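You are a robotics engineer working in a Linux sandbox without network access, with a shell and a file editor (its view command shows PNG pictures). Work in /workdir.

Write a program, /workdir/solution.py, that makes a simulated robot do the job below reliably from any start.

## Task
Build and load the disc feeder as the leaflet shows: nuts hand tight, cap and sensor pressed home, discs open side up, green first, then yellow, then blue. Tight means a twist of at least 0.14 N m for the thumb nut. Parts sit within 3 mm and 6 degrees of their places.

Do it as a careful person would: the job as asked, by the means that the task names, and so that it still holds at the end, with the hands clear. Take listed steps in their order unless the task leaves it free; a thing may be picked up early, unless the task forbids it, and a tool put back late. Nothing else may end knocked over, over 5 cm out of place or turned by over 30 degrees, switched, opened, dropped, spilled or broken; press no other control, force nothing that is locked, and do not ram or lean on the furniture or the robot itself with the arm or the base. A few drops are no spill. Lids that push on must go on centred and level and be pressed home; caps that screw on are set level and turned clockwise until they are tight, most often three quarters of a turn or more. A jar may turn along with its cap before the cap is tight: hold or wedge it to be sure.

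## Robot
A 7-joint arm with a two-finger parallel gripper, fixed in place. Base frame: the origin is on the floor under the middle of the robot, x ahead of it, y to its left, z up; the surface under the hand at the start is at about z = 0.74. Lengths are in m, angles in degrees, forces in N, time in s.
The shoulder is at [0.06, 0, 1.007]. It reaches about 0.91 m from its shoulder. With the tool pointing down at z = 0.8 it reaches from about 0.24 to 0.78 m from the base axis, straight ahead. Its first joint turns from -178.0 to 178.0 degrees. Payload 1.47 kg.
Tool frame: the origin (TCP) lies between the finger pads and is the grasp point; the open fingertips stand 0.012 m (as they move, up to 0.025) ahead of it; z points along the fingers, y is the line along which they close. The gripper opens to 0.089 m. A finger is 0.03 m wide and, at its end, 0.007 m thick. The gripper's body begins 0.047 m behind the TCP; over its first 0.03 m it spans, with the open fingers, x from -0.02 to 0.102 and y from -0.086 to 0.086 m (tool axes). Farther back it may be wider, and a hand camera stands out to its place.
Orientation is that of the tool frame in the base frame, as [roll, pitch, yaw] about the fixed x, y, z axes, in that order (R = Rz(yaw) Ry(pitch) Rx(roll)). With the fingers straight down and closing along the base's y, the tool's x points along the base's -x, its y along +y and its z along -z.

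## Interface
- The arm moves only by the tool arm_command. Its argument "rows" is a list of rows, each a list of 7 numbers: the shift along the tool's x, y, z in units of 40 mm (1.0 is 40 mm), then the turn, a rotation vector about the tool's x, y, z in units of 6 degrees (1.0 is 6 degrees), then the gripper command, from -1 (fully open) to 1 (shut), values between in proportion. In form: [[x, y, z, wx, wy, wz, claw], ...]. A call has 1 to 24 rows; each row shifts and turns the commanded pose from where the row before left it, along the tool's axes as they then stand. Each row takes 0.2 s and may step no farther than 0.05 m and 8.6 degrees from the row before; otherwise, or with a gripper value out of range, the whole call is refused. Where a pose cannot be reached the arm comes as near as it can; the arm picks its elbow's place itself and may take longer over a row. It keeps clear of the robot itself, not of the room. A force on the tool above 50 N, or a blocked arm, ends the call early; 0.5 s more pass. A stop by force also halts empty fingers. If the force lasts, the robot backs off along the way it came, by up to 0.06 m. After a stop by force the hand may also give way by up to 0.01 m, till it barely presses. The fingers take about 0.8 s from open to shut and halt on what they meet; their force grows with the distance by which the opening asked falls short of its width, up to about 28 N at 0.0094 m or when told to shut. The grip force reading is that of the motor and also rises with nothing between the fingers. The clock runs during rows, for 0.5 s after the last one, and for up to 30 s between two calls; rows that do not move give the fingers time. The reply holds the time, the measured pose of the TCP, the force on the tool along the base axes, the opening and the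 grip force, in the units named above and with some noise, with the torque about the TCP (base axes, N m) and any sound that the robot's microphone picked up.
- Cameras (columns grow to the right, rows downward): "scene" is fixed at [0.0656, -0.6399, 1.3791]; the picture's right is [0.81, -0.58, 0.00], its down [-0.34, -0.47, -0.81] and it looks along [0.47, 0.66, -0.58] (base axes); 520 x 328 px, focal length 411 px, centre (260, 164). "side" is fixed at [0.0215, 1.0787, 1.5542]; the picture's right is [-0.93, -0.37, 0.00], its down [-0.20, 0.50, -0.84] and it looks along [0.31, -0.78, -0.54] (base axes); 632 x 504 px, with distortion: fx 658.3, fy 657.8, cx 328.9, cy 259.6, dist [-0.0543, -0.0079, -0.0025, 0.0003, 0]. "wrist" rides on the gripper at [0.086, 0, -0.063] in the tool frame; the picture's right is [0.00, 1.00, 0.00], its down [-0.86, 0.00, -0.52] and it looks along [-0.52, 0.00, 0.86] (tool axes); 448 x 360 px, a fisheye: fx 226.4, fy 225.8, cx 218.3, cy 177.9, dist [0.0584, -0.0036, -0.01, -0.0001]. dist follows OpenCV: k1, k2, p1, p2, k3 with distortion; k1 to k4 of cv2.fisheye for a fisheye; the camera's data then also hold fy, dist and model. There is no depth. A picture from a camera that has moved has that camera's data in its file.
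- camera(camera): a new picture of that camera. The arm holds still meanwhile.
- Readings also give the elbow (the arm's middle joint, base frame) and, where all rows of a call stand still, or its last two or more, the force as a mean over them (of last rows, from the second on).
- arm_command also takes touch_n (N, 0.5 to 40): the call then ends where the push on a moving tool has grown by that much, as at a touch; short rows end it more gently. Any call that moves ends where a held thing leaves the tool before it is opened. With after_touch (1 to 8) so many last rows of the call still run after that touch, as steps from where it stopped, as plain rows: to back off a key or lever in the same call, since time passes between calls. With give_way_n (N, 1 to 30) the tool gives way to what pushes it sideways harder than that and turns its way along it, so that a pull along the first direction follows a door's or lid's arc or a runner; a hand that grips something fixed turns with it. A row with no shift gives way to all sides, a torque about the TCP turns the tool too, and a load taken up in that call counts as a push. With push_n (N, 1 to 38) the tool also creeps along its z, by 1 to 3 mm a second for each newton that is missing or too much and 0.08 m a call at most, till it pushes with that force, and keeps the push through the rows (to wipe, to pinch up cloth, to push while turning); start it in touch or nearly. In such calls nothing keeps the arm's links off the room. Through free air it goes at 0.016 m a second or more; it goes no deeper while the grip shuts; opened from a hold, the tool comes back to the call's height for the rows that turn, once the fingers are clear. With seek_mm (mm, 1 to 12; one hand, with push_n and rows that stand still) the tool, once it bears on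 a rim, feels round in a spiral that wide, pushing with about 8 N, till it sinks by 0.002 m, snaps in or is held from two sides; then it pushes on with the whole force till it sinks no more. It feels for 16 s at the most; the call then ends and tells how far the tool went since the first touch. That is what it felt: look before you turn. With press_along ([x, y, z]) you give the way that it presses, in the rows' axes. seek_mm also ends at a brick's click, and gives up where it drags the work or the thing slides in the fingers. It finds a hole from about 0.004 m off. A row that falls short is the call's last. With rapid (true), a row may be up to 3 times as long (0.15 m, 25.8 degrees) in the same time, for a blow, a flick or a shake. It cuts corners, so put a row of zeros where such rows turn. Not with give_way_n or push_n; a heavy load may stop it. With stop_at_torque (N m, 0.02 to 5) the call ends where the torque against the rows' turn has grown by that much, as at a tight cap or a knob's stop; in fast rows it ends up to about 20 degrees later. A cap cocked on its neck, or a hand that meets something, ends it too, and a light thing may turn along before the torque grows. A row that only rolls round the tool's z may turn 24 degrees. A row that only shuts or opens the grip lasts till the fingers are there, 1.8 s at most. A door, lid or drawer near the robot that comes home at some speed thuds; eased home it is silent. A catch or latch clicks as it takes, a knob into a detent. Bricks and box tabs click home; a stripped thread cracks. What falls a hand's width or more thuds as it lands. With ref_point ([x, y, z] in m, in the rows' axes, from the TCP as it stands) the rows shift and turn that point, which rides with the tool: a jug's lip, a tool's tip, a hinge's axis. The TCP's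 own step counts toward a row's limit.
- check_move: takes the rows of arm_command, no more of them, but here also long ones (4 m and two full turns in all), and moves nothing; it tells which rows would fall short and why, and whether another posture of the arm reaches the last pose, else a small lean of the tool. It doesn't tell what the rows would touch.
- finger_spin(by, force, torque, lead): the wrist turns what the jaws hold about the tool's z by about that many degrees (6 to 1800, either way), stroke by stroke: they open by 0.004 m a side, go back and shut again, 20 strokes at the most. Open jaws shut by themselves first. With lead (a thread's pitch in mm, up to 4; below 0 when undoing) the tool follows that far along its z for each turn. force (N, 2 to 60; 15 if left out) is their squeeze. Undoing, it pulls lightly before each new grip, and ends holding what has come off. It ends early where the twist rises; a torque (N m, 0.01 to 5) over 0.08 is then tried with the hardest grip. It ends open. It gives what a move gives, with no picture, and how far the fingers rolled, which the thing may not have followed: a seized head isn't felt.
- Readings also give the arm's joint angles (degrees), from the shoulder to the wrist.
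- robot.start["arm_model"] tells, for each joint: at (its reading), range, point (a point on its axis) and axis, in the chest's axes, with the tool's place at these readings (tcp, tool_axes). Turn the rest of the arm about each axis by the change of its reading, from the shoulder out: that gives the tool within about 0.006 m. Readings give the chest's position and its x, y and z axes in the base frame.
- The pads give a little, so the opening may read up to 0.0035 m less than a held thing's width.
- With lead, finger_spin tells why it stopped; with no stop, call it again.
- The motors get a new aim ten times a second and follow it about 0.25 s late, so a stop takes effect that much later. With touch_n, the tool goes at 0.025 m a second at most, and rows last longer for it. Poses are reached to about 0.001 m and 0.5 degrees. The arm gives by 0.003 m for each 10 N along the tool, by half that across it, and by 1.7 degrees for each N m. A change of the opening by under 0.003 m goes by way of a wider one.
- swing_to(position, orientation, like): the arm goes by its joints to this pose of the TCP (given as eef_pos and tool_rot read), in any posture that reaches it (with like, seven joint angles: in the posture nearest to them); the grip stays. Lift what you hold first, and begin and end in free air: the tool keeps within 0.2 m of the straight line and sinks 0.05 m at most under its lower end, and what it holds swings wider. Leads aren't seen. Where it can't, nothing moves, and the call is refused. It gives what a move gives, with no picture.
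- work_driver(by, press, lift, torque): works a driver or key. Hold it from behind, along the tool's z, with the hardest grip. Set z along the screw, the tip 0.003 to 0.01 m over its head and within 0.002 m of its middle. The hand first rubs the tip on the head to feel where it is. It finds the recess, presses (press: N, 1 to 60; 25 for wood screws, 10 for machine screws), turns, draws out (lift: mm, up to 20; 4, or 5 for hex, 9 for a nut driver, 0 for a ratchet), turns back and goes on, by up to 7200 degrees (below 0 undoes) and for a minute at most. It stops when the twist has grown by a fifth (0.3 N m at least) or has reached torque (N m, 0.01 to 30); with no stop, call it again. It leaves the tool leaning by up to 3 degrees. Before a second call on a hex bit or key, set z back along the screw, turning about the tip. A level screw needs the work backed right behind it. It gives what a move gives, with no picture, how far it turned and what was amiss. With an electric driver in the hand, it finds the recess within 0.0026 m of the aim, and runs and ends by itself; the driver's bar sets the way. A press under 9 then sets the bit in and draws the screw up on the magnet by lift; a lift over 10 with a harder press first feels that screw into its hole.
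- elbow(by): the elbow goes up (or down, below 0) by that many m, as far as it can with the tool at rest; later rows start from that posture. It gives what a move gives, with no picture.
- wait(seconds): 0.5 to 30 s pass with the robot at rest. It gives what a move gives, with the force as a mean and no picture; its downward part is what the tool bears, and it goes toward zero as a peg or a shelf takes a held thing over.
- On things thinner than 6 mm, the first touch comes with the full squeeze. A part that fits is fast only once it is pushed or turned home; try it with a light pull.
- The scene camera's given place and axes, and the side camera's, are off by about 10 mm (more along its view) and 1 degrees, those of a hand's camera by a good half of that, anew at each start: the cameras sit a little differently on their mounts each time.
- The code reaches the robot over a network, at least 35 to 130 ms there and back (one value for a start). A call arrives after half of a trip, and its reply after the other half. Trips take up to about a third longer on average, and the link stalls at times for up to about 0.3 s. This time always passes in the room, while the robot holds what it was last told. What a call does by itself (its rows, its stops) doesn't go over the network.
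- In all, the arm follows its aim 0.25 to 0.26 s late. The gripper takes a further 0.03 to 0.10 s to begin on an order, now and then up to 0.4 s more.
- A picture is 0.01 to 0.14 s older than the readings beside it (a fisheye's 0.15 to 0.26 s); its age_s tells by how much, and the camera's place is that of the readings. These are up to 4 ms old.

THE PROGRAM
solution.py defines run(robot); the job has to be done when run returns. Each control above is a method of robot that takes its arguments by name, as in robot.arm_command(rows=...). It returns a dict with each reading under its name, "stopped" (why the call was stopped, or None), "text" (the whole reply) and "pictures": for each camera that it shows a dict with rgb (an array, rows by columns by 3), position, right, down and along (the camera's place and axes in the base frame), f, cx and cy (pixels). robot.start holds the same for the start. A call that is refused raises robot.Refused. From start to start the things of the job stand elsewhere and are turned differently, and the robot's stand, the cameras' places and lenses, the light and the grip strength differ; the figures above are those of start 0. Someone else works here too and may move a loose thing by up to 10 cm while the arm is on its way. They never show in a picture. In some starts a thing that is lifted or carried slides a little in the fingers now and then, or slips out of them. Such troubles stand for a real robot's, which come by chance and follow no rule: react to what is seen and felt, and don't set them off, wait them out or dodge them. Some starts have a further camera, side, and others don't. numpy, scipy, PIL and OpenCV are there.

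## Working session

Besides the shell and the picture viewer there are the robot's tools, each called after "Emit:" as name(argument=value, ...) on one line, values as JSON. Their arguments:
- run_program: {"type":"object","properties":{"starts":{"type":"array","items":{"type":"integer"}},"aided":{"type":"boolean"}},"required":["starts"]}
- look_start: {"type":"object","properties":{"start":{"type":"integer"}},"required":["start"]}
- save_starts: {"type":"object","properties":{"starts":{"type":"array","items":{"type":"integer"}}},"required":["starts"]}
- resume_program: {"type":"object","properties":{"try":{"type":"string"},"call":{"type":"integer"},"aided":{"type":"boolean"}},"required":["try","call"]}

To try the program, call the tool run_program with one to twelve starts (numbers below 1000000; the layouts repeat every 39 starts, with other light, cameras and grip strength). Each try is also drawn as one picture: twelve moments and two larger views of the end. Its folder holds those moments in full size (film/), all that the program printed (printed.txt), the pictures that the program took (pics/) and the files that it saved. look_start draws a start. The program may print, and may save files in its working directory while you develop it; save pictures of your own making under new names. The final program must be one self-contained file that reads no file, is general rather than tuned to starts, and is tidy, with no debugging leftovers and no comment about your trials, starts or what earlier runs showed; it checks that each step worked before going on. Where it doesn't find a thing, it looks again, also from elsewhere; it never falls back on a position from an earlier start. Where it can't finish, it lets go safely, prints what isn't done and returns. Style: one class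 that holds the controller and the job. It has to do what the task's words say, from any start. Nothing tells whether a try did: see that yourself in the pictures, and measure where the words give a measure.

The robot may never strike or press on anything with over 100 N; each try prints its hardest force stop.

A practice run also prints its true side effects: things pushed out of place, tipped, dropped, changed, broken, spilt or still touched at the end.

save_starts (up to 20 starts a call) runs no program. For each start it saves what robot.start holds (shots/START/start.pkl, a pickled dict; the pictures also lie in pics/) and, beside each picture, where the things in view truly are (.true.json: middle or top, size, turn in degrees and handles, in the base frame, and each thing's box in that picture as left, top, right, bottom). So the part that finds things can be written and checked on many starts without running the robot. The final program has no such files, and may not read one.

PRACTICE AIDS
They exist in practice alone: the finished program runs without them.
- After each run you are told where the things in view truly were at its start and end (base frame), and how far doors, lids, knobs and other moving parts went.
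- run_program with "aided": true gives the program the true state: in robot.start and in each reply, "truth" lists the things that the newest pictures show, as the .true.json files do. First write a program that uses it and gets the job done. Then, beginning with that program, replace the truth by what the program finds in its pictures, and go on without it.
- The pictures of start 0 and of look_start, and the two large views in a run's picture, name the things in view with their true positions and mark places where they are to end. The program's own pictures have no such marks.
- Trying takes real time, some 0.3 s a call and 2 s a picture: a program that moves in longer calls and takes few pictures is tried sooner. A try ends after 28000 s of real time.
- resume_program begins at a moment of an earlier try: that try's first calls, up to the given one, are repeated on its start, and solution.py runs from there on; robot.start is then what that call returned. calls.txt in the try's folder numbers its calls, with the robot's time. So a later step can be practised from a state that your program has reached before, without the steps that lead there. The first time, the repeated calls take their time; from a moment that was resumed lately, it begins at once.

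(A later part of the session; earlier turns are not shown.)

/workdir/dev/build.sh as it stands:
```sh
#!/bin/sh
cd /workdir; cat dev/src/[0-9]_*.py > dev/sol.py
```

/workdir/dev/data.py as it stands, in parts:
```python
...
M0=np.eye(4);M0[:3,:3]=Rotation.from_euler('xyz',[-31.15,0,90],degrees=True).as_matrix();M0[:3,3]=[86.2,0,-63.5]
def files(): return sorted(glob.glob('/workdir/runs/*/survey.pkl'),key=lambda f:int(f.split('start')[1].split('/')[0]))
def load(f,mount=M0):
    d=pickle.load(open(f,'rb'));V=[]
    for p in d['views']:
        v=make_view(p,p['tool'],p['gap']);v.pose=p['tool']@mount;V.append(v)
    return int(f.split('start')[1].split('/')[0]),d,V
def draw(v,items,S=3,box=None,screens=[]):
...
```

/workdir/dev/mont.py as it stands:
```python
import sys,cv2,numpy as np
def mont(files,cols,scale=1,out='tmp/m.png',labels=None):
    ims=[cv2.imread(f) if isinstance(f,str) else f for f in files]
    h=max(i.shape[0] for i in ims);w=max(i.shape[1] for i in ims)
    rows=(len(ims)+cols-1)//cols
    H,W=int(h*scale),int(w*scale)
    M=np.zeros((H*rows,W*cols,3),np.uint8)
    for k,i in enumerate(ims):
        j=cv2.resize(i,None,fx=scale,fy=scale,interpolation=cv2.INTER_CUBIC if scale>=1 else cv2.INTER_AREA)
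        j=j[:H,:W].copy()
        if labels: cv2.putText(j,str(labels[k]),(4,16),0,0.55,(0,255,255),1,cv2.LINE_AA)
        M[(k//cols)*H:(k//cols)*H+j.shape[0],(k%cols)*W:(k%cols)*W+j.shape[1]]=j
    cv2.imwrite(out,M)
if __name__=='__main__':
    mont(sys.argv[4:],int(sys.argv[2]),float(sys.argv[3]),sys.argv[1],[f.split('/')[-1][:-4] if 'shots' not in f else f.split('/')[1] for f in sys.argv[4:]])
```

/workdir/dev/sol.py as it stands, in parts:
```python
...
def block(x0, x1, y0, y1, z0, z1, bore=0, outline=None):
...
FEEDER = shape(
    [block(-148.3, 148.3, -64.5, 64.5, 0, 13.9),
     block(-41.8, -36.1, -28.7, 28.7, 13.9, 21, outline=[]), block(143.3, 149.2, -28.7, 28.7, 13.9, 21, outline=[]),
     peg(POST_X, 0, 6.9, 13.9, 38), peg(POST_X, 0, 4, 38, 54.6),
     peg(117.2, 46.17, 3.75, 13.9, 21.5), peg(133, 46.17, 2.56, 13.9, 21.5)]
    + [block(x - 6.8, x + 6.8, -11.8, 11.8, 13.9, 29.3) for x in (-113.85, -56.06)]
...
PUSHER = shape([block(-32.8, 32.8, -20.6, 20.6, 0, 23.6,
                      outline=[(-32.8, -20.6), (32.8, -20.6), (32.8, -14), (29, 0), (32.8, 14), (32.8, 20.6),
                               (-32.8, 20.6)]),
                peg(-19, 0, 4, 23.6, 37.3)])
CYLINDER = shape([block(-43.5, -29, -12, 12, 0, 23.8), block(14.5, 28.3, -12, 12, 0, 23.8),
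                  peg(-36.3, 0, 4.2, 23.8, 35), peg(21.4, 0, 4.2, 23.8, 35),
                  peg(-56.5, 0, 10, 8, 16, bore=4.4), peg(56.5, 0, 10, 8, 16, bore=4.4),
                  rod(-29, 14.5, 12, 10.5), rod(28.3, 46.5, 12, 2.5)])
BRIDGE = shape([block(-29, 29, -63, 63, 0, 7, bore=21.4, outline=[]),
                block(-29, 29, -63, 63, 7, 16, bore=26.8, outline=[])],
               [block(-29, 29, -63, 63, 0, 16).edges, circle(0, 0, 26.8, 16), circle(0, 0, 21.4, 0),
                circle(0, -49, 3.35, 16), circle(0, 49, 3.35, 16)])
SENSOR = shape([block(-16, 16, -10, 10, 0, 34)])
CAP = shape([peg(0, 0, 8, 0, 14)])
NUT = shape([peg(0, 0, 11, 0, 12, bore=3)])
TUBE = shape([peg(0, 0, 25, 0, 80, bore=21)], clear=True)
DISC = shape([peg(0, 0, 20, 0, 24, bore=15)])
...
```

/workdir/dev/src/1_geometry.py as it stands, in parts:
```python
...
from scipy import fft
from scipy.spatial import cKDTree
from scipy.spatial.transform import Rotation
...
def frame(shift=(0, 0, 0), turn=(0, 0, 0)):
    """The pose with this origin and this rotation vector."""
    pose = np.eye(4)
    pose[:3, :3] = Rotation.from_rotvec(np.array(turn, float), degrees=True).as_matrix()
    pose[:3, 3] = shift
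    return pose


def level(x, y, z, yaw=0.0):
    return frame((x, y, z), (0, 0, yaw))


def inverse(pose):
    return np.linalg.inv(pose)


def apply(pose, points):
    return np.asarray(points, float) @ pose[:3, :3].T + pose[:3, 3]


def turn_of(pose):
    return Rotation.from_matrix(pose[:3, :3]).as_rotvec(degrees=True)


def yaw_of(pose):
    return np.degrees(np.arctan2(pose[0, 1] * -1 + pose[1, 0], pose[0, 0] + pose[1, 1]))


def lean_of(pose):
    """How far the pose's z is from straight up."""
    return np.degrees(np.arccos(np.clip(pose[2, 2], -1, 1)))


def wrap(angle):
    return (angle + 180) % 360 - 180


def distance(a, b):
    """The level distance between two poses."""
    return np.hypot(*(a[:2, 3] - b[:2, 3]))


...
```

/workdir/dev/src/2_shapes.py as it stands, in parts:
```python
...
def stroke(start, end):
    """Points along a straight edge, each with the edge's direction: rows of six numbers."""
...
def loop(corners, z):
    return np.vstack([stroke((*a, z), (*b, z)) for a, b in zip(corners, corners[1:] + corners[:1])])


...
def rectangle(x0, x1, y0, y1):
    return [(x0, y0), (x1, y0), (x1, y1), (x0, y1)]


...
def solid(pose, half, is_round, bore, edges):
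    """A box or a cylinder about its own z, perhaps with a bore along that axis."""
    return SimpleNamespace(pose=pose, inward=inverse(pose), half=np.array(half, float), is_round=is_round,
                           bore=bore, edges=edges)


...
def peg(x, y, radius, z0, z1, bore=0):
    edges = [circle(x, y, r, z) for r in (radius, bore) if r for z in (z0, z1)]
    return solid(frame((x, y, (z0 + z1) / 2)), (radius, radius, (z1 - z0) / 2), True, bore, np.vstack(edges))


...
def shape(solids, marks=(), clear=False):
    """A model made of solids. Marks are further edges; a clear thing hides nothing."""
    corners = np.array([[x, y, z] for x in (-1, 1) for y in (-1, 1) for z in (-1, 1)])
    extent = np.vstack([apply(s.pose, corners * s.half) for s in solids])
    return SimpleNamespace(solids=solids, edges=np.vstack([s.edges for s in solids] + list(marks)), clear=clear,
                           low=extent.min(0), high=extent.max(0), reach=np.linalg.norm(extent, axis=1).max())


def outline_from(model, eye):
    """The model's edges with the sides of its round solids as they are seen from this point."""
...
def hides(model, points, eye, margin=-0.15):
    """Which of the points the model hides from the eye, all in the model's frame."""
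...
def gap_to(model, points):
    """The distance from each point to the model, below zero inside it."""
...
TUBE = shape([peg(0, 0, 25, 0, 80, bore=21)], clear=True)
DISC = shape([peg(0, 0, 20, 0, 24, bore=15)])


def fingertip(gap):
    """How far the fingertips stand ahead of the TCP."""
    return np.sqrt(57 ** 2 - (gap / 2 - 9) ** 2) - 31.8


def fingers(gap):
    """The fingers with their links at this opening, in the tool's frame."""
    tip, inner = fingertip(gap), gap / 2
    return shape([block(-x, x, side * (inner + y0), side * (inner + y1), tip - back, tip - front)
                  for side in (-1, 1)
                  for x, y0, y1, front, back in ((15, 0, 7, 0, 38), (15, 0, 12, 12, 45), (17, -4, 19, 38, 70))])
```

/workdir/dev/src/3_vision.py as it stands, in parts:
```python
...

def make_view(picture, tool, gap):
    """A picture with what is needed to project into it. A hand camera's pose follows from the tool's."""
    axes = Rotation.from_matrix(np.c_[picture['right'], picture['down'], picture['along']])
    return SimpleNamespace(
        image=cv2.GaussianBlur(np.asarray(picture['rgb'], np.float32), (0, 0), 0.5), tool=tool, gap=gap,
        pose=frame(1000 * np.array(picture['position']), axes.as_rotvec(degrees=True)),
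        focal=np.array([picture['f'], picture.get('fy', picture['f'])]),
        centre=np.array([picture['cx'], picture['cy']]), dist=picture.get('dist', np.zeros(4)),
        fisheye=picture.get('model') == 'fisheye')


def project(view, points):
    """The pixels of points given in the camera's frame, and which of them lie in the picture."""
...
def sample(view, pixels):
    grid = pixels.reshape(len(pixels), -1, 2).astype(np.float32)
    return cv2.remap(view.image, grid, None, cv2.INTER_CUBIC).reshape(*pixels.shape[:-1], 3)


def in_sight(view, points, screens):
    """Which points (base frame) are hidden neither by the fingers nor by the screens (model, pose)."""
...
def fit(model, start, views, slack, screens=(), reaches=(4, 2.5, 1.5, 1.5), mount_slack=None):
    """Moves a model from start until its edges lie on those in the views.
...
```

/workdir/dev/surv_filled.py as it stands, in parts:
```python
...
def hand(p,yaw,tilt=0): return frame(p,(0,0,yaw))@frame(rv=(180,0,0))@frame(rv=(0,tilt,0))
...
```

View /workdir/tmp/a.png

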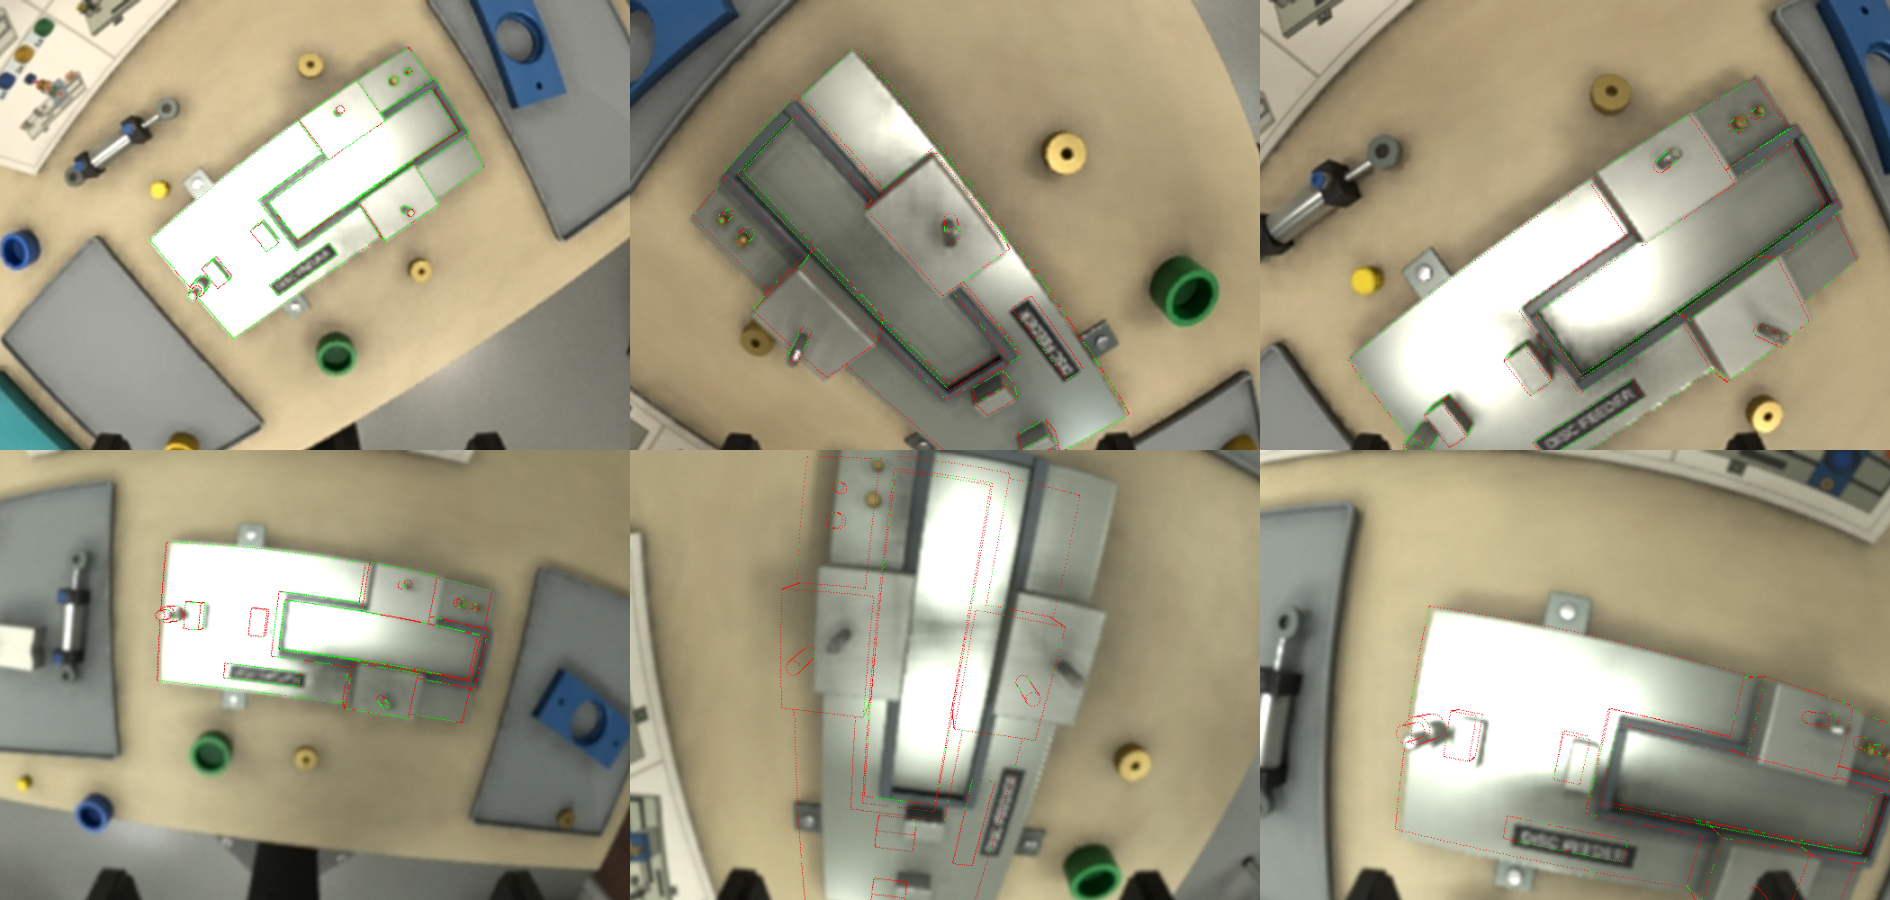

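```bash
cd /workdir && cat > dev/src/4_search.py <<'E'

def lay_flat(view, plane, grid, screens):
    """The picture as it lies on a level plane: log colours, edge directions and a weight for each cell."""
    camera = inverse(plane) @ view.pose
    points = np.dstack([grid, np.zeros(grid.shape[:2], np.float32)]) - camera[:3, 3].astype(np.float32)
    pixels, inside = project(view, points @ camera[:3, :3].astype(np.float32))
    coarse = apply(plane, (points[::4, ::4] + camera[:3, 3]).reshape(-1, 3))
    free = in_sight(view, coarse, screens).reshape(points[::4, ::4].shape[:2]).astype(np.uint8)
    inside &= cv2.resize(cv2.erode(free, None), inside.shape[::-1], interpolation=cv2.INTER_NEAREST) > 0
    colour = np.log(cv2.remap(view.image, pixels.astype(np.float32), None, cv2.INTER_LINEAR) + 10)
    slope = (cv2.Sobel(colour, -1, 1, 0) + 1j * cv2.Sobel(colour, -1, 0, 1)) / 8
    return colour, slope, inside * (1e2 * camera[2, 3] / (points ** 2).sum(2)) ** 3


def search(model, height, views, window, size, yaws=(0,), paint=None, screens=(), cell=2.0, count=1):
    """Finds a model that stands on the window's plane, within size of its origin, by its top face.

    The views are laid flat at the height of that face, where they agree on it, and compared with its
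    outline and with the paint (a function that rates log colours). Returns the best (score, pose).
    """
    rim = int((np.abs(np.r_[model.low[:2], model.high[:2]]).max() * 1.2 + 12) / cell)
    xs, ys = (cell * np.arange(-int(s / cell) - rim, int(s / cell) + rim + 1, dtype=np.float32) for s in size)
    grid = np.dstack(np.meshgrid(xs, ys))
    faint = 0.012 if model.clear else 0.03
    edge_map, paint_map, total = 0, 0, np.full(grid.shape[:2], 1e-6)
    for view in views:
        colour, slope, weight = lay_flat(view, window @ frame((0, 0, height)), grid, list(screens))
        edge_map = edge_map + weight * (slope * slope).sum(2) / ((np.abs(slope) ** 2).sum(2) + faint ** 2)
        paint_map = paint_map + weight * (paint(colour) if paint else 0)
        total += weight
    padded = [fft.next_fast_len(n) for n in total.shape]
    edge_map, paint_map = (fft.fft2((m / total).astype(np.complex64), padded) for m in (edge_map, paint_map))

    edges = outline_from(model, np.array([0, 0, 1e4]))
    edges = edges[(np.abs(edges[:, 5]) < 0.1) & (np.abs(edges[:, 2] - height + 2) < 10.5) & (edges[:, 2] > 1)]
    edges = edges[~hides(model, edges[:, :3], np.array([0, 0, 1e4]))]
    spots = np.mgrid[-rim:rim + 0.1:0.5, -rim:rim + 0.1:0.5].reshape(2, -1).T * cell
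    depth = gap_to(model, np.c_[spots, np.full(len(spots), height - 1.0)])
    face, border = spots[depth < -0.9], spots[(depth > 2) & (depth < 7)]

    def correlate(spectrum, points, values, turn):
        place = (points[:, 0] + 1j * points[:, 1]) * turn / cell
        template = np.zeros(padded, np.complex64)
        np.add.at(template, (np.round(place.imag).astype(int), np.round(place.real).astype(int)), values)
        return fft.ifft2(spectrum * np.conj(fft.fft2(template))).real[rim:len(ys) - rim, rim:len(xs) - rim]

    best, best_yaw = -1.0, 0.0
    for yaw in yaws:
        turn = np.exp(1j * np.radians(yaw))
        score = correlate(edge_map, edges, -((edges[:, 3] + 1j * edges[:, 4]) * turn) ** 2 / len(edges), turn)
        if paint:
            values = np.r_[np.full(len(face), 1 / len(face)), np.full(len(border), -0.7 / len(border))]
            score = np.sqrt(np.maximum(score, 0) * np.maximum(correlate(paint_map, np.r_[face, border], values, turn), 0))
        best, best_yaw = np.maximum(best, score), np.where(score > best, yaw, best_yaw)
    found, grid = [], grid[rim:-rim, rim:-rim]
    for _ in range(count):
        peak = np.unravel_index(best.argmax(), best.shape)
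        found.append((float(best[peak]), window @ level(*grid[peak], 0, best_yaw[peak])))
        best[np.linalg.norm(grid - grid[peak], axis=2) < model.high[:2].min() * 1.5] = -1
    return found


def calibrate(views, guess):
    """Finds the feeder in the hand camera's views and corrects that camera's place on the hand.

    Returns the feeder's pose and the share of its edges that were found.
    """
    marks = np.array([[x, y, 20] for x in (-140, 140) for y in (-60, 60)])
    sightings = []
    for view in views:
        score, pose = search(FEEDER, 17, [view], guess, (60, 60), np.arange(-10, 11, 2), cell=2.5)[0]
        if score > 0.35:
            pose, support = fit(FEEDER, pose, [view], (5, 5, 8, 1, 1, 2), reaches=(6, 4, 3, 2, 1.5))
            if support > 0.45:
                sightings.append((view, apply(inverse(view.pose) @ pose, marks)))
    if len(sightings) < 3:
        return guess, 0.0

    def misses(change):
        feeder, mount = guess @ level(*change[:4]), frame(change[4:7], change[7:])
        return np.concatenate([change[4:] / MOUNT_SLACK] + [
            (project(view, apply(inverse(view.pose @ mount) @ feeder, marks))[0] - project(view, seen)[0]).ravel()
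            for view, seen in sightings])

    change = least_squares(misses, np.zeros(10), loss='soft_l1').x
    for view in views:
        view.pose = view.pose @ frame(change[4:7], change[7:])
    return fit(FEEDER, guess @ level(*change[:4]), views, (5, 5, 5, 0.05, 0.05, 1), reaches=(3, 2, 1.5, 1.5),
               mount_slack=MOUNT_SLACK)

E
sed -i 's/^from scipy.spatial import cKDTree/from scipy.optimize import least_squares\nfrom scipy.spatial import cKDTree/' dev/src/1_geometry.py
python3 - <<'E'
import re
p='/workdir/dev/src/3_vision.py';s=open(p).read()
s=s.replace("def make_view(","MOUNT = frame((86.2, 0, -63.5), (0, 0, 90)) @ frame(turn=(-31.15, 0, 0))\nMOUNT_SLACK = np.array([6, 6, 6, 0.8, 0.8, 0.8])\n\n\ndef make_view(",1);open(p,'w').write(s)
E
dev/build.sh
cat > dev/t_cal.py <<'E'
from data import *
import time
F0=pickle.load(open('tmp/feed0.pkl','rb'));out={}
for f in files():
    st,d,V=load(f);b=F0[st%39];t=time.time();T0=level(b[1]*1e3,b[2]*1e3,740,b[3])
    T,s=calibrate(V,T0)
    M=inverse(V[0].tool)@V[0].pose;D=inverse(M0)@M;out[st]=(T,M);t=time.time()-t
    per=[fit(FEEDER,T,[v],(.5,.5,.01,.01,.01,.01),reaches=(1.5,1.5)) for v in V[10:]]
    print(st,'%.2f'%s,T[:3,3],'%.2f'%yaw_of(T),'lean %.2f'%lean_of(T),'mount',D[:3,3],turn_of(D),'%.1fs'%t,np.array([distance(p,T) for p,_ in per]),np.array([q for _,q in per]))
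pickle.dump(out,open('tmp/cal.pkl','wb'))
E
python3 dev/t_cal.py
```

```text
0 0.72 [472.84  65.36 739.75] -89.99 lean 0.06 mount [-3.05  0.39  1.59] [-0.2   0.36  0.07] 6.1s [0.1  0.09 0.19 0.19] [0.74 0.75 0.77 0.61]
1 0.74 [423.12 115.22 738.93] -90.01 lean 0.08 mount [2.09 0.14 4.85] [-0.48 -0.05 -0.31] 5.9s [0.07 0.11 0.08 0.1 ] [0.77 0.72 0.78 0.64]
2 0.76 [ 423.01 -284.8   740.54] -89.97 lean 0.05 mount [ 1.13 -6.09  2.36] [0.32 0.38 0.21] 5.0s [0.09 0.1  0.05 0.04] [0.76 0.76 0.78 0.83]
7 0.71 [465.27 345.05 740.06] -45.04 lean 0.10 mount [-5.34 -3.6   6.98] [0.4  0.17 0.5 ] 5.2s [0.04 0.26 0.26 0.06] [0.76 0.77 0.78 0.63]
9 0.67 [429.75 451.19 740.04] -44.95 lean 0.05 mount [-3.64 -1.99  9.96] [-0.42  0.11 -0.59] 5.5s [0.05 0.   0.05 0.14] [0.79 0.67 0.71 0.54]
10 0.68 [465.16 415.87 740.38] -45.00 lean 0.04 mount [ 5.16 -4.05  0.1 ] [-0.61 -0.68 -0.14] 5.6s [0.05 0.17 0.21 0.15] [0.7  0.72 0.72 0.53]
12 0.75 [500.65 238.97 739.52] -44.99 lean 0.10 mount [ 5.32 -1.4  -0.23] [-0.61 -0.17  0.26] 5.4s [0.15 0.19 0.13 0.18] [0.76 0.83 0.78 0.73]
14 0.73 [500.55 238.97 739.86] -44.96 lean 0.08 mount [-0.26 -3.36 -4.2 ] [0.63 0.3  0.5 ] 4.7s [0.03 0.12 0.06 0.07] [0.78 0.75 0.77 0.63]
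17 0.68 [ 415.82 -394.47  740.02] -134.95 lean 0.04 mount [ 1.53  3.69 10.37] [-0.14 -0.41 -0.29] 4.9s [0.07 0.03 0.09 0.16] [0.75 0.73 0.7  0.57]
18 0.68 [359.02 451.35 740.13] -45.04 lean 0.04 mount [ 3.49 -1.58  7.39] [ 0.02 -0.16 -0.04] 5.0s [0.03 0.09 0.04 0.01] [0.75 0.71 0.72 0.57]
27 0.68 [422.86 115.4  739.68] -89.88 lean 0.07 mount [ 1.11 -3.44 -3.47] [ 0.18  0.07 -0.38] 7.1s [0.15 0.06 0.09 0.16] [0.74 0.71 0.68 0.56]
31 0.72 [473.04  15.08 739.52] -89.96 lean 0.13 mount [1.67 5.47 0.91] [-0.63 -0.18  0.21] 6.7s [0.07 0.1  0.22 0.16] [0.76 0.71 0.77 0.62]
34 0.71 [465.18 345.12 740.07] -44.99 lean 0.08 mount [ 0.58 -3.53  0.2 ] [ 0.15 -0.14 -0.05] 6.7s [0.01 0.02 0.08 0.05] [0.73 0.75 0.75 0.57]
37 0.68 [571.24 168.1  739.61] -44.99 lean 0.03 mount [ 4.05 -0.69  0.27] [-0.08  0.1  -0.15] 6.8s [0.1  0.04 0.03 0.09] [0.73 0.73 0.71 0.64]
```

```bash
cd /workdir && cat >> dev/data.py <<'E'
KIND={'pusher block':(PUSHER,23.6),'air cylinder':(CYLINDER,23.8),'magazine bridge':(BRIDGE,16),'magazine tube':(TUBE,80),'test disc':(DISC,24),'light sensor':(SENSOR,34),'thumb nut':(NUT,12),'pivot cap':(CAP,14)}
def truths(d):
    out=[]
    for t in d['start']['truth']:
        if t['name'] in KIND: out.append((t['name'],level(t['centre'][0]*1e3,t['centre'][1]*1e3,t['foot_top_z'][0]*1e3,t['yaw'])))
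    return out
def calibrated():
    C=pickle.load(open('/workdir/tmp/cal.pkl','rb'))
    for f in files():
        st=int(f.split('start')[1].split('/')[0])
        if st in C: yield (*load(f,C[st][1]),C[st][0])
E
cat > dev/t_col.py <<'E'
from data import *
S={};ring=np.array([[x,y,0] for x in range(-200,201,8) for y in range(-130,131,8) if abs(y)>95 or abs(x)>170],float)
def lc(c): return np.stack([c.mean(-1),c[...,0]-c[...,1],c[...,2]-c[...,1]],-1)
def col(v,P,scr=[]):
    uv,ok=project(v,apply(inverse(v.pose),P));ok&=in_sight(v,P,scr)
    return np.log(np.maximum(sample(v,uv[ok]),0)+10) if ok.sum()>len(P)*0.4 else None
for st,d,V,W in calibrated():
    ws=[col(v,apply(W,ring)) for v in V];ws=np.array([np.median(w,0) for w in ws if w is not None]);wood=np.median(ws,0)
    print(st,'wood',np.exp(wood)-10,'sd',lc(ws).std(0),end=' ');errs=[]
    for n,T in truths(d):
        m,h=KIND[n];P=np.mgrid[-64:64:1.,-64:64:1.].reshape(2,-1).T;P=np.c_[P,np.full(len(P),h-1.2)];P=P[gap_to(m,P)<-1];P[:,2]=h
        T2,s=fit(m,T,V,(3,3,1,.1,.1,2),reaches=(2.5,1.5));errs.append((T2-T)[:3,3])
        for v in V:
            dd=v.pose[:3,3]-T[:3,3]
            if dd[2]/np.linalg.norm(dd)<0.8: continue
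            c=col(v,apply(T2,P))
            if c is None: continue
            c=lc(np.median(c,0)-wood);k=n
            if n=='test disc': k+=' blue' if c[2]>0.4 else ' green' if c[1]<-0.2 else ' yellow'
            S.setdefault(k,[]).append(np.r_[c,s])
    print('err mean',np.mean(errs,0),'max',np.abs(errs).max(0))
for k,a in S.items():
    q=np.percentile(a,[2,15,50,85,98],axis=0);print('%-18s'%k,len(a),'L',q[:,0],'R-G',q[:,1],'B-G',q[:,2],'sup',q[:,3])
E
python3 dev/t_col.py
```

```text
0 wood [101.7   94.23  72.89] sd [0.07 0.01 0.02] err mean [ 0.13  0.19 -0.12] max [1.11 0.74 0.64]
1 wood [114.33 108.8   95.41] sd [0.05 0.04 0.04] err mean [ 0.28  0.24 -0.94] max [1.09 0.91 1.71]
2 wood [144.49 130.27 100.48] sd [0.07 0.   0.01] err mean [0.04 0.24 0.31] max [0.43 0.92 1.04]
7 wood [108.65  98.61  79.82] sd [0.06 0.02 0.04] err mean [-0.05  0.02 -0.02] max [0.91 0.66 0.61]
9 wood [139.91 130.56 101.13] sd [0.04 0.   0.01] err mean [-0.02 -0.21  0.03] max [1.46 1.4  1.15]
10 wood [124.26 114.98  95.  ] sd [0.05 0.02 0.02] err mean [-0.27 -0.06  0.37] max [1.45 1.25 1.11]
12 wood [110.26 108.37  92.14] sd [0.07 0.   0.02] err mean [ 0.17  0.03 -0.32] max [0.9  0.68 1.09]
14 wood [133.2  125.58 100.86] sd [0.06 0.   0.01] err mean [-0.3  -0.06 -0.11] max [0.67 0.75 1.44]
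17 wood [137.83 120.59  92.48] sd [0.07 0.01 0.01] err mean [0.1  0.18 0.05] max [0.65 0.81 0.72]
18 wood [136.39 121.29  95.76] sd [0.07 0.   0.02] err mean [-0.12  0.24 -0.01] max [0.8  0.79 0.91]
27 wood [122.9  112.48  83.3 ] sd [0.07 0.01 0.01] err mean [ 0.03  0.01 -0.23] max [0.86 0.47 1.45]
31 wood [126.17 119.37  96.07] sd [0.04 0.   0.01] err mean [ 0.06  0.06 -0.45] max [0.66 0.51 1.32]
34 wood [117.56  98.72  77.39] sd [0.06 0.01 0.03] err mean [ 0.04  0.11 -0.14] max [0.48 0.53 0.83]
37 wood [137.08 134.27 119.34] sd [0.08 0.01 0.02] err mean [ 0.03 -0.2  -0.36] max [0.61 0.64 1.34]
pusher block       45 L [0.26 0.33 0.43 0.53 0.61] R-G [-0.08 -0.07 -0.07 -0.05 -0.01] B-G [0.03 0.09 0.11 0.14 0.14] sup [0.56 0.69 0.8  0.85 0.88]
air cylinder       54 L [-1.05 -0.83 -0.7  -0.56 -0.48] R-G [-0.16 -0.14 -0.11 -0.08 -0.04] B-G [0.1  0.16 0.21 0.28 0.31] sup [0.41 0.49 0.62 0.63 0.65]
magazine bridge    65 L [-0.62 -0.54 -0.4  -0.1   0.07] R-G [-0.5  -0.47 -0.42 -0.39 -0.37] B-G [0.42 0.46 0.5  0.53 0.56] sup [0.73 0.76 0.81 0.82 0.85]
magazine tube      45 L [-0.41 -0.34 -0.25 -0.13 -0.09] R-G [-0.14 -0.13 -0.09 -0.07 -0.05] B-G [0.03 0.05 0.1  0.16 0.19] sup [0.4  0.47 0.55 0.63 0.68]
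test disc green    65 L [-0.53 -0.44 -0.3  -0.16 -0.06] R-G [-0.79 -0.68 -0.57 -0.45 -0.35] B-G [-0.35 -0.31 -0.22 -0.14 -0.08] sup [0.51 0.56 0.67 0.69 0.8 ]
test disc yellow   49 L [-0.18 -0.06  0.08  0.24  0.31] R-G [0.04 0.07 0.09 0.12 0.14] B-G [-0.72 -0.65 -0.47 -0.3  -0.2 ] sup [0.56 0.76 0.77 0.79 0.83]
test disc blue     69 L [-0.4  -0.35 -0.26 -0.12 -0.02] R-G [-0.49 -0.42 -0.35 -0.27 -0.21] B-G [0.45 0.51 0.58 0.62 0.66] sup [0.5  0.6  0.72 0.77 0.79]
light sensor       55 L [-0.58 -0.51 -0.31 -0.14  0.1 ] R-G [0.36 0.46 0.52 0.58 0.59] B-G [-0.65 -0.56 -0.37 -0.2  -0.1 ] sup [0.67 0.81 0.84 0.9  0.9 ]
thumb nut          93 L [-0.6  -0.48 -0.14  0.18  0.54] R-G [-0.06  0.03  0.04  0.06  0.1 ] B-G [-0.36 -0.29 -0.25 -0.22 -0.14] sup [0.61 0.63 0.69 0.76 0.82]
pivot cap          41 L [-0.12 -0.02  0.11  0.21  0.3 ] R-G [-0.    0.01  0.02  0.03  0.08] B-G [-0.99 -0.86 -0.71 -0.58 -0.44] sup [0.63 0.63 0.7  0.77 0.78]
```

```bash
cd /workdir
cat > dev/t3.py <<'E'
from data import *
ims=[]
for st,d,V,W in calibrated():
    for t in d['start']['truth']:
        if t['name'] not in KIND and st in(1,14,34): print(st,t, 'in feeder',apply(inverse(W),np.array(t['centre'])*1e3))
    if st==1:
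        L=[t for t in d['start']['truth'] if t['name']=='leaflet'][0];T=level(L['centre'][0]*1e3,L['centre'][1]*1e3,740,L['yaw'])
        m=shape([block(-210,210,-96.5,96.5,0,265)],clear=True);it=[(m,T)]
        for t in d['start']['truth']:
            if 'tray' in t['name']: s=np.array(t['size'])*1e3;it.append((shape([block(-s[0]/2,s[0]/2,-s[1]/2,s[1]/2,0,s[2])]),level(t['centre'][0]*1e3,t['centre'][1]*1e3,740,t['yaw'])))
        ims+=[draw(V[k],it,2)[:600] for k in(0,5,7,9)]
mont(ims,2,1,'tmp/a.png')
E
python3 dev/t3.py
```

```text
1 {'name': 'kitting tray', 'centre': [0.394, 0.381, 0.746], 'size': [0.2, 0.28, 0.012], 'yaw': -89.0, 'tilt': 0, 'foot_top_z': [0.74, 0.752]} in feeder [-265.76  -29.19    7.45]
1 {'name': 'linen tray', 'centre': [0.368, 0.655, 0.755], 'size': [0.22, 0.28, 0.03], 'yaw': -90.0, 'tilt': 0, 'foot_top_z': [0.74, 0.77]} in feeder [-539.74  -55.26   16.83]
1 {'name': 'leaflet', 'centre': [0.734, 0.056, 0.873], 'size': [0.42, 0.193, 0.265], 'yaw': -82.0, 'tilt': 0, 'foot_top_z': [0.74, 1.005]} in feeder [ 59.33 310.94 133.88]
14 {'name': 'kitting tray', 'centre': [0.281, 0.423, 0.746], 'size': [0.2, 0.28, 0.012], 'yaw': -45.0, 'tilt': 0, 'foot_top_z': [0.74, 0.752]} in feeder [-285.38  -24.94    6.47]
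14 {'name': 'linen tray', 'centre': [0.08, 0.582, 0.755], 'size': [0.22, 0.28, 0.03], 'yaw': -45.0, 'tilt': 0, 'foot_top_z': [0.74, 0.77]} in feeder [-539.95  -54.48   15.76]
14 {'name': 'leaflet', 'centre': [0.632, 0.49, 0.873], 'size': [0.42, 0.193, 0.265], 'yaw': -35.0, 'tilt': 0, 'foot_top_z': [0.74, 1.005]} in feeder [-84.22 270.43 133.4 ]
34 {'name': 'kitting tray', 'centre': [0.216, 0.528, 0.746], 'size': [0.2, 0.28, 0.012], 'yaw': -49.0, 'tilt': 0, 'foot_top_z': [0.74, 0.752]} in feeder [-305.5   -46.84    6.35]
34 {'name': 'kitting tray', 'centre': [0.626, 0.116, 0.746], 'size': [0.2, 0.28, 0.012], 'yaw': -55.0, 'tilt': 0, 'foot_top_z': [0.74, 0.752]} in feeder [275.74 -48.33   5.54]
34 {'name': 'leaflet', 'centre': [0.703, 0.514, 0.873], 'size': [0.42, 0.193, 0.265], 'yaw': -49.0, 'tilt': 0, 'foot_top_z': [0.74, 1.005]} in feeder [ 48.97 287.56 132.89]
```

View /workdir/tmp/a.png

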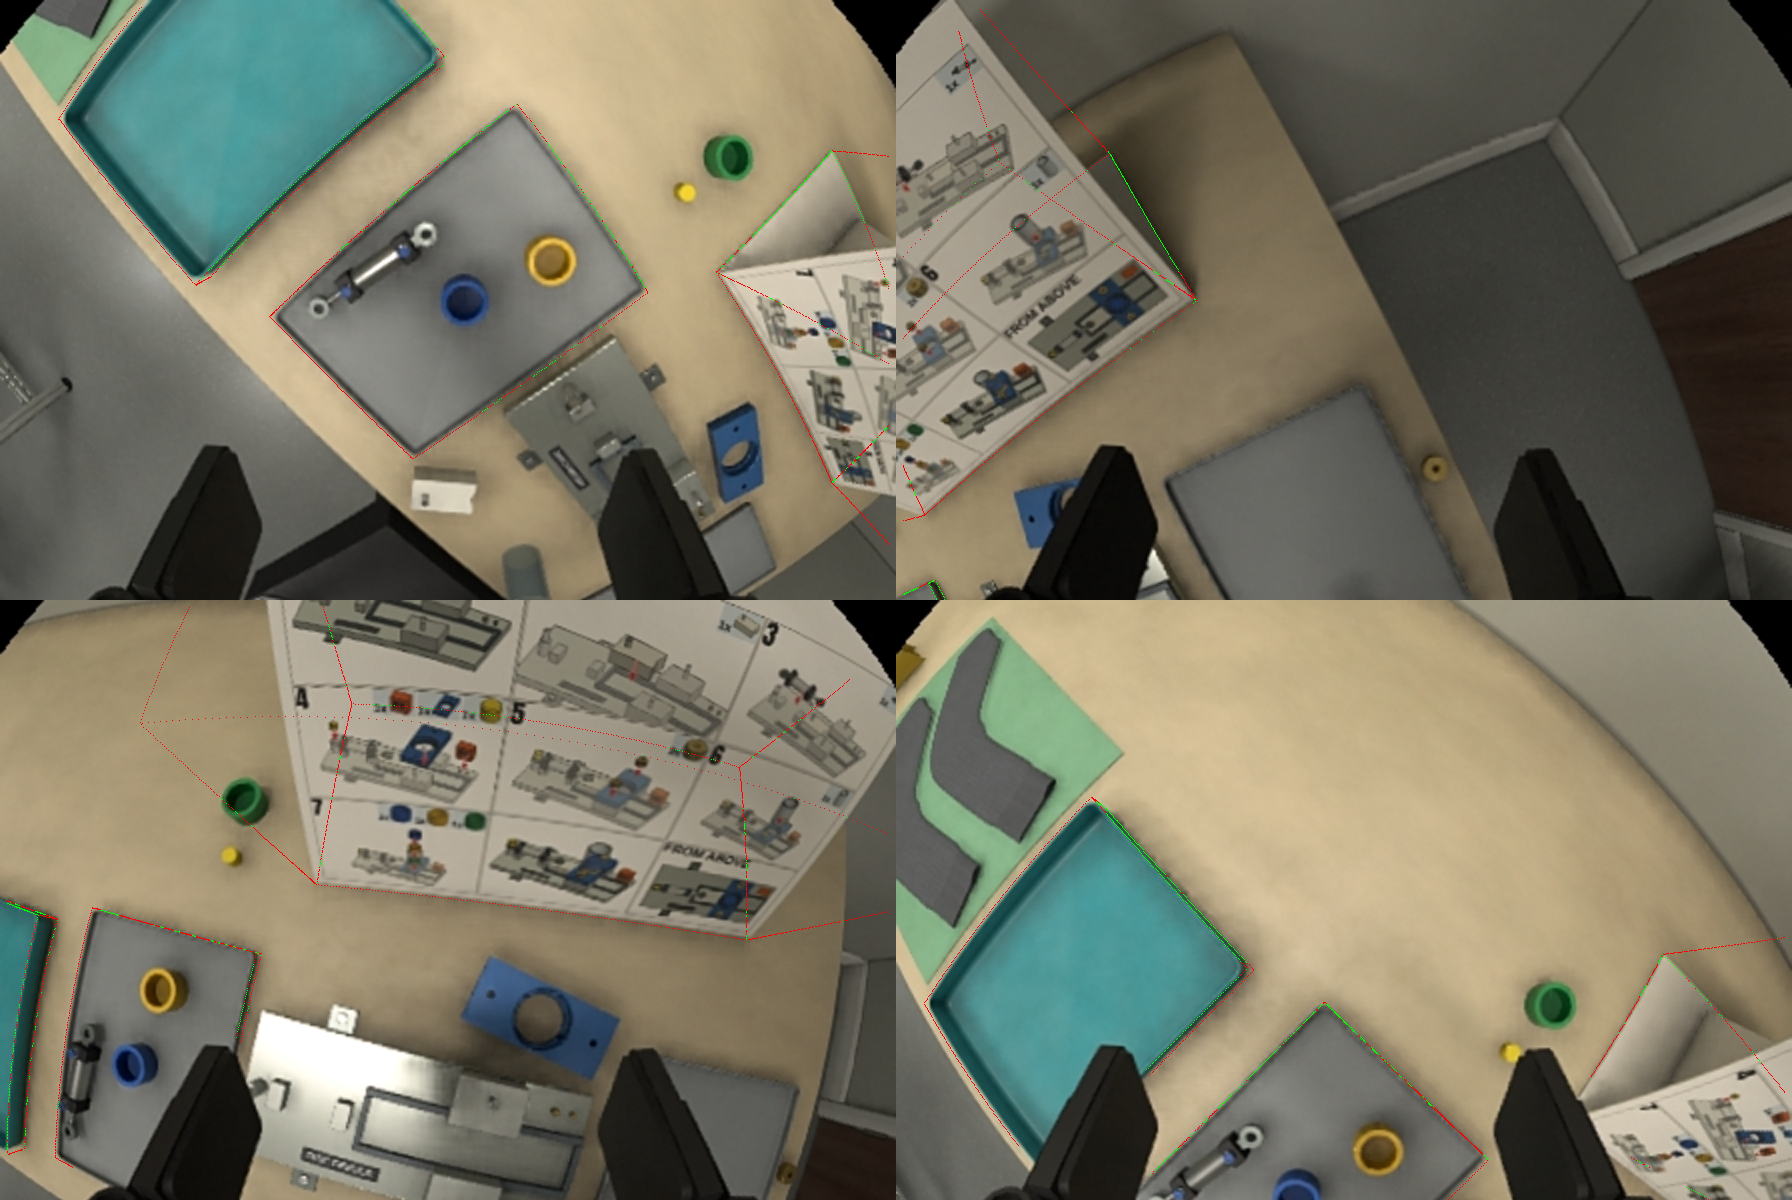

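```bash
cd /workdir && python3 - <<'E'
p='/workdir/dev/src/2_shapes.py';s=open(p).read()
s=s.replace('''DISC = shape([peg(0, 0, 20, 0, 24, bore=15)])
''','''DISC = shape([peg(0, 0, 20, 0, 24, bore=15)])
LEAFLET = shape([solid(frame((0, side * 47, 132), (side * 20, 0, 0)), (210, 1.5, 141), False, 0, np.zeros((0, 6)))
                 for side in (-1, 1)],
                [loop(rectangle(-210, 210, -96.5, 96.5), 0.5)]
                + [stroke((x, y, 0.5), (x, 0, 265)) for x in (-210, 210) for y in (-96.5, 96.5)])
LEAFLET_FOOT = shape([block(-210, 210, 0, 14, 0, 2, outline=[])], [stroke((-210, 0, 2), (210, 0, 2))])


def tray(length, width, height):
    x, y = length / 2, width / 2
    return shape([block(-x, x, -y, y, 0, 4, outline=[])]
                 + [block(side * (x - 5), side * x, -y, y, 0, height, outline=[]) for side in (-1, 1)]
                 + [block(-x, x, side * (y - 5), side * y, 0, height, outline=[]) for side in (-1, 1)],
                 [loop(rectangle(1 - x, x - 1, 1 - y, y - 1), height)])


TRAY, DEEP_TRAY = tray(200, 280, 12), tray(220, 280, 30)
''')
open(p,'w').write(s)
E
dev/build.sh; cat > dev/t_fur.py <<'E'
from data import *
import time,re
ring=np.array([[x,y,0] for x in range(-200,201,8) for y in range(-130,131,8) if abs(y)>95 or abs(x)>170],float)
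def woodof(V,W):
    C=[]
    for v in V:
        P=apply(W,ring);uv,ok=project(v,apply(inverse(v.pose),P));ok&=in_sight(v,P,[(FEEDER,W)])
        if ok.any(): C.append(np.log(np.maximum(sample(v,uv[ok]),0)+10))
    return np.median(np.vstack(C),0)
MIX=np.array([[1/3,1,0],[1/3,-1,-1],[1/3,0,1]],np.float32)
def painter(wood,mean,sd): return lambda c: np.exp(-((((c-wood.astype(np.float32))@MIX-np.float32(mean))/np.float32(sd))**2).sum(-1))
def endtruth(st):
    import json,glob
if __name__=='__main__':
  ims=[]
  for st,d,V,W in calibrated():
    wood=woodof(V,W);t=time.time();S=V[:10]
    c=search(LEAFLET_FOOT,2,S,W@level(0,230,0),(250,170),np.arange(-30,31,2),painter(wood,(0.1,-0.03,0.13),(0.5,0.1,0.09)),cell=3,count=5)
    r=[fit(LEAFLET,T@level(0,96.5,0),S,(20,10,.1,.1,.1,2),reaches=(8,5,3,2)) for s,T in c];k=int(np.argmax([q[1] for q in r]));L=r[k][0]
    rel=lambda T:(lambda A:'(%.0f %.0f %.0f)'%(*A[:2,3],yaw_of(A)))(inverse(W)@T)
    ab=lambda T:'(%.0f %.0f %.0f)'%(*T[:2,3],yaw_of(T))
    print(st,'leaf',k,np.array([q[0] for q in c]),np.array([q[1] for q in r]),ab(L),'%.1fs'%(time.time()-t))
    it=[(LEAFLET,L)]
    for m,h,pt,n in((TRAY,12,None,3),(DEEP_TRAY,30,None,2)):
        c=search(m,h,S,W,(620,220),np.arange(-90,90,2.5),None,[(LEAFLET,L)],cell=4,count=n)
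        r=[fit(m,T,S,(5,5,.1,.1,.1,2),[(LEAFLET,L)],reaches=(4,3)) for s,T in c]
        print('    ',' '.join('%.2f/%.2f %s'%(a[0],b[1],ab(b[0])) for a,b in zip(c,r)),'%.1fs'%(time.time()-t))
E
python3 dev/t_fur.py
```

```text
0 leaf 0 [0.63 0.59 0.59 0.56 0.55] [0.49 0.33 0.36 0.29 0.35] (770 164 -96) 1.5s
     0.89/0.38 (407 605 -90) 0.89/0.67 (449 363 -94) 0.86/0.52 (449 -220 -90) 2.2s
     0.93/0.89 (418 604 -90) 0.71/0.35 (459 -230 -90) 2.7s
1 leaf 0 [0.37 0.36 0.35 0.34 0.33] [0.53 0.4  0.4  0.39 0.37] (737 56 -82) 1.5s
     0.89/0.65 (395 381 -89) 0.89/0.47 (367 656 -90) 0.87/0.42 (397 -169 -90) 2.1s
     0.93/0.89 (369 654 -90) 0.68/0.27 (407 -151 -90) 2.6s
2 leaf 0 [0.73 0.71 0.7  0.67 0.66] [0.45 0.39 0.37 0.37 0.34] (746 -275 -82) 1.4s
     0.92/0.64 (391 6 -90) 0.91/0.49 (369 256 -90) 0.87/0.54 (388 -574 -91) 2.0s
     0.94/0.84 (368 254 -90) 0.71/0.30 (401 -5 -90) 2.5s
7 leaf 0 [0.5  0.47 0.47 0.46 0.45] [0.56 0.43 0.43 0.39 0.41] (658 579 -46) 1.5s
     0.91/0.63 (247 529 -45) 0.89/0.49 (661 146 -40) 0.86/0.43 (37 683 -45) 2.2s
     0.93/0.84 (46 688 -45) 0.72/0.31 (265 524 -45) 2.8s
9 leaf 0 [0.68 0.65 0.65 0.62 0.62] [0.44 0.35 0.35 0.32 0.35] (539 720 -42) 2.0s
     0.90/0.38 (8 794 -45) 0.87/0.52 (608 222 -45) 0.86/0.62 (200 651 -41) 3.0s
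     0.92/0.78 (11 793 -45) 0.74/0.33 (214 651 -42) 3.7s
10 leaf 0 [0.66 0.65 0.62 0.61 0.59] [0.53 0.41 0.38 0.39 0.37] (667 664 -39) 1.9s
     0.89/0.37 (45 761 -45) 0.88/0.68 (278 621 -48) 0.87/0.57 (650 197 -45) 2.9s
     0.93/0.79 (46 758 -45) 0.68/0.29 (644 217 -45) 3.6s
12 leaf 0 [0.65 0.62 0.62 0.59 0.58] [0.46 0.37 0.38 0.36 0.35] (692 468 -35) 1.5s
     0.89/0.50 (79 583 -45) 0.88/0.58 (685 21 -45) 0.82/0.61 (284 402 -33) 2.2s
     0.93/0.83 (81 582 -45) 0.69/0.33 (679 42 -45) 2.9s
14 leaf 0 [0.72 0.68 0.68 0.65 0.64] [0.5  0.4  0.38 0.36 0.37] (633 491 -35) 2.2s
     0.91/0.46 (80 582 -45) 0.91/0.65 (282 423 -45) 0.84/0.57 (693 30 -52) 3.1s
     0.93/0.75 (81 581 -45) 0.69/0.25 (296 423 -45) 3.9s
17 leaf 0 [0.71 0.7  0.67 0.66 0.62] [0.47 0.39 0.37 0.37 0.37] (593 -663 -128) 1.9s
     0.90/0.38 (759 27 -135) 0.90/0.63 (600 -176 -135) 0.88/0.51 (200 -601 -136) 2.7s
     0.93/0.76 (758 25 -135) 0.68/0.23 (198 -617 -136) 3.3s
18 leaf 0 [0.73 0.71 0.68 0.67 0.63] [0.5  0.39 0.4  0.37 0.37] (606 598 -44) 1.7s
     0.90/0.40 (-69 788 -45) 0.90/0.67 (124 641 -48) 0.89/0.47 (536 218 -45) 2.5s
     0.93/0.80 (-60 794 -45) 0.74/0.34 (139 639 -48) 3.2s
27 leaf 0 [0.74 0.69 0.69 0.64 0.64] [0.43 0.3  0.31 0.29 0.31] (742 59 -102) 2.0s
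     0.91/0.40 (357 656 -90) 0.88/0.64 (379 418 -94) 0.88/0.51 (399 -170 -90) 2.7s
     0.92/0.88 (368 654 -90) 0.72/0.23 (389 433 -92) 3.2s
31 leaf 0 [0.75 0.72 0.7  0.68 0.66] [0.45 0.36 0.35 0.29 0.33] (786 13 -106) 1.9s
     0.88/0.51 (431 -258 -93) 0.87/0.34 (419 556 -90) 0.86/0.62 (452 319 -94) 2.7s
     0.94/0.86 (419 554 -90) 0.71/0.27 (441 -249 -93) 3.3s
34 leaf 0 [0.61 0.58 0.58 0.56 0.56] [0.48 0.38 0.38 0.35 0.35] (704 515 -49) 1.8s
     0.89/0.62 (627 117 -55) 0.89/0.42 (45 690 -45) 0.85/0.56 (217 529 -48) 2.4s
     0.93/0.83 (46 688 -45) 0.73/0.24 (223 538 -49) 3.0s
37 leaf 0 [0.69 0.65 0.64 0.61 0.61] [0.45 0.38 0.36 0.33 0.37] (801 354 -50) 1.7s
     0.92/0.53 (152 513 -45) 0.87/0.63 (350 385 -43) 0.87/0.61 (756 -50 -45) 2.3s
     0.93/0.64 (152 510 -45) 0.71/0.26 (344 389 -43) 2.9s
```

```bash
cd /workdir && cat > dev/t_det.py <<'E'
from t_fur import *
K={'bridge':(BRIDGE,16,180,((-0.35,-0.42,0.5),(0.6,0.22,0.22))),
'green':(DISC,24,0,((-0.3,-0.6,-0.22),(0.6,0.33,0.27))),
'yellow':(DISC,24,0,((0.08,0.09,-0.55),(0.6,0.14,0.33))),
'blue':(DISC,24,0,((-0.26,-0.35,0.58),(0.6,0.25,0.25))),
'sensor':(SENSOR,34,180,((-0.3,0.52,-0.37),(0.7,0.25,0.38))),
'pusher':(PUSHER,24,360,((0.45,-0.06,0.11),(0.25,0.12,0.12))),
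'cylinder':(CYLINDER,21,360,((-0.75,-0.11,0.2),(0.45,0.18,0.22))),
'cap':(CAP,14,0,((0.1,0.02,-0.8),(0.6,0.14,0.38))),
'nut':(NUT,12,0,((-0.1,0.04,-0.29),(0.8,0.12,0.16))),
'tube':(TUBE,80,0,None)}
for st,d,V,W in calibrated():
    if len(sys.argv)>1 and str(st) not in sys.argv[1:]: continue
    wood=woodof(V,W);t=time.time();S=V[:10];tr=truths(d)
    c=search(LEAFLET_FOOT,2,S,W@level(0,230,0),(250,170),np.arange(-30,31,2),painter(wood,(0.1,-0.03,0.13),(0.6,0.12,0.13)),cell=3,count=5)
    L=max([fit(LEAFLET,T@level(0,96.5,0),S,(20,10,.1,.1,.1,2),reaches=(8,5,3,2)) for s,T in c],key=lambda q:q[1])[0];scr=[(LEAFLET,L)]
    print(st,end=' ')
    for n,(m,h,sym,pt) in K.items():
        c=search(m,h,S,W@level(0,30,2),(520,330),np.arange(0,sym,6) if sym else [0],painter(wood,*pt) if pt else None,scr,count=4)
        row=[]
        for s,T in c[:3 if n=='nut' else 2]:
            T,q=fit(m,T,S,(3,3,2,.1,.1,3),scr+[(FEEDER,W)],reaches=(3,2,1.5))
            hit=[(distance(T,P),wrap(yaw_of(T)-yaw_of(P))) for k,P in tr if KIND[k][0] is m and distance(T,P)<5]
            row.append('%.2f/%.2f%s'%(s,q,('*' if not sym or abs((hit[0][1]+sym/2)%sym-sym/2)<4 else '?%d'%hit[0][1]) if hit else ''))
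        print(n[:3],' '.join(row),end=' | ')
    print('%.0fs'%(time.time()-t),flush=True)
E
(python3 dev/t_det.py 0 1 2 7 9 10 12 > tmp/d1.txt & python3 dev/t_det.py 14 17 18 27 31 34 37 > tmp/d2.txt; wait; cat tmp/d1.txt tmp/d2.txt)
```

```text
0 bri 0.82/0.86* 0.24/0.25 | gre 0.72/0.75* 0.12/0.31 | yel 0.80/0.77* 0.17/0.25 | blu 0.72/0.77* 0.29/0.25 | sen 0.71/0.90* 0.24/0.30 | 14 bri 0.82/0.77* 0.31/0.28 | gre 0.74/0.56* 0.11/0.32 | yel 0.72/0.67* 0.12/0.22 | blu 0.78/0.64* 0.34/0.22 | sen 0.67/0.82* 0.19/0.40 | Traceback (most recent call last):
  File "/workdir/dev/t_det.py", line 19, in <module>
    c=search(m,h,S,W@level(0,30,2),(520,330),np.arange(0,sym,6) if sym else [0],painter(wood,*pt) if pt else None,scr,count=4)
  File "/workdir/dev/sol.py", line 424, in search
    values = np.r_[np.full(len(face), 1 / len(face)), np.full(len(border), -0.7 / len(border))]
                                      ~~^~~~~~~~~~~
ZeroDivisionError: division by zero
Traceback (most recent call last):
  File "/workdir/dev/t_det.py", line 19, in <module>
    c=search(m,h,S,W@level(0,30,2),(520,330),np.arange(0,sym,6) if sym else [0],painter(wood,*pt) if pt else None,scr,count=4)
  File "/workdir/dev/sol.py", line 424, in search
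    values = np.r_[np.full(len(face), 1 / len(face)), np.full(len(border), -0.7 / len(border))]
                                      ~~^~~~~~~~~~~
ZeroDivisionError: division by zero
```

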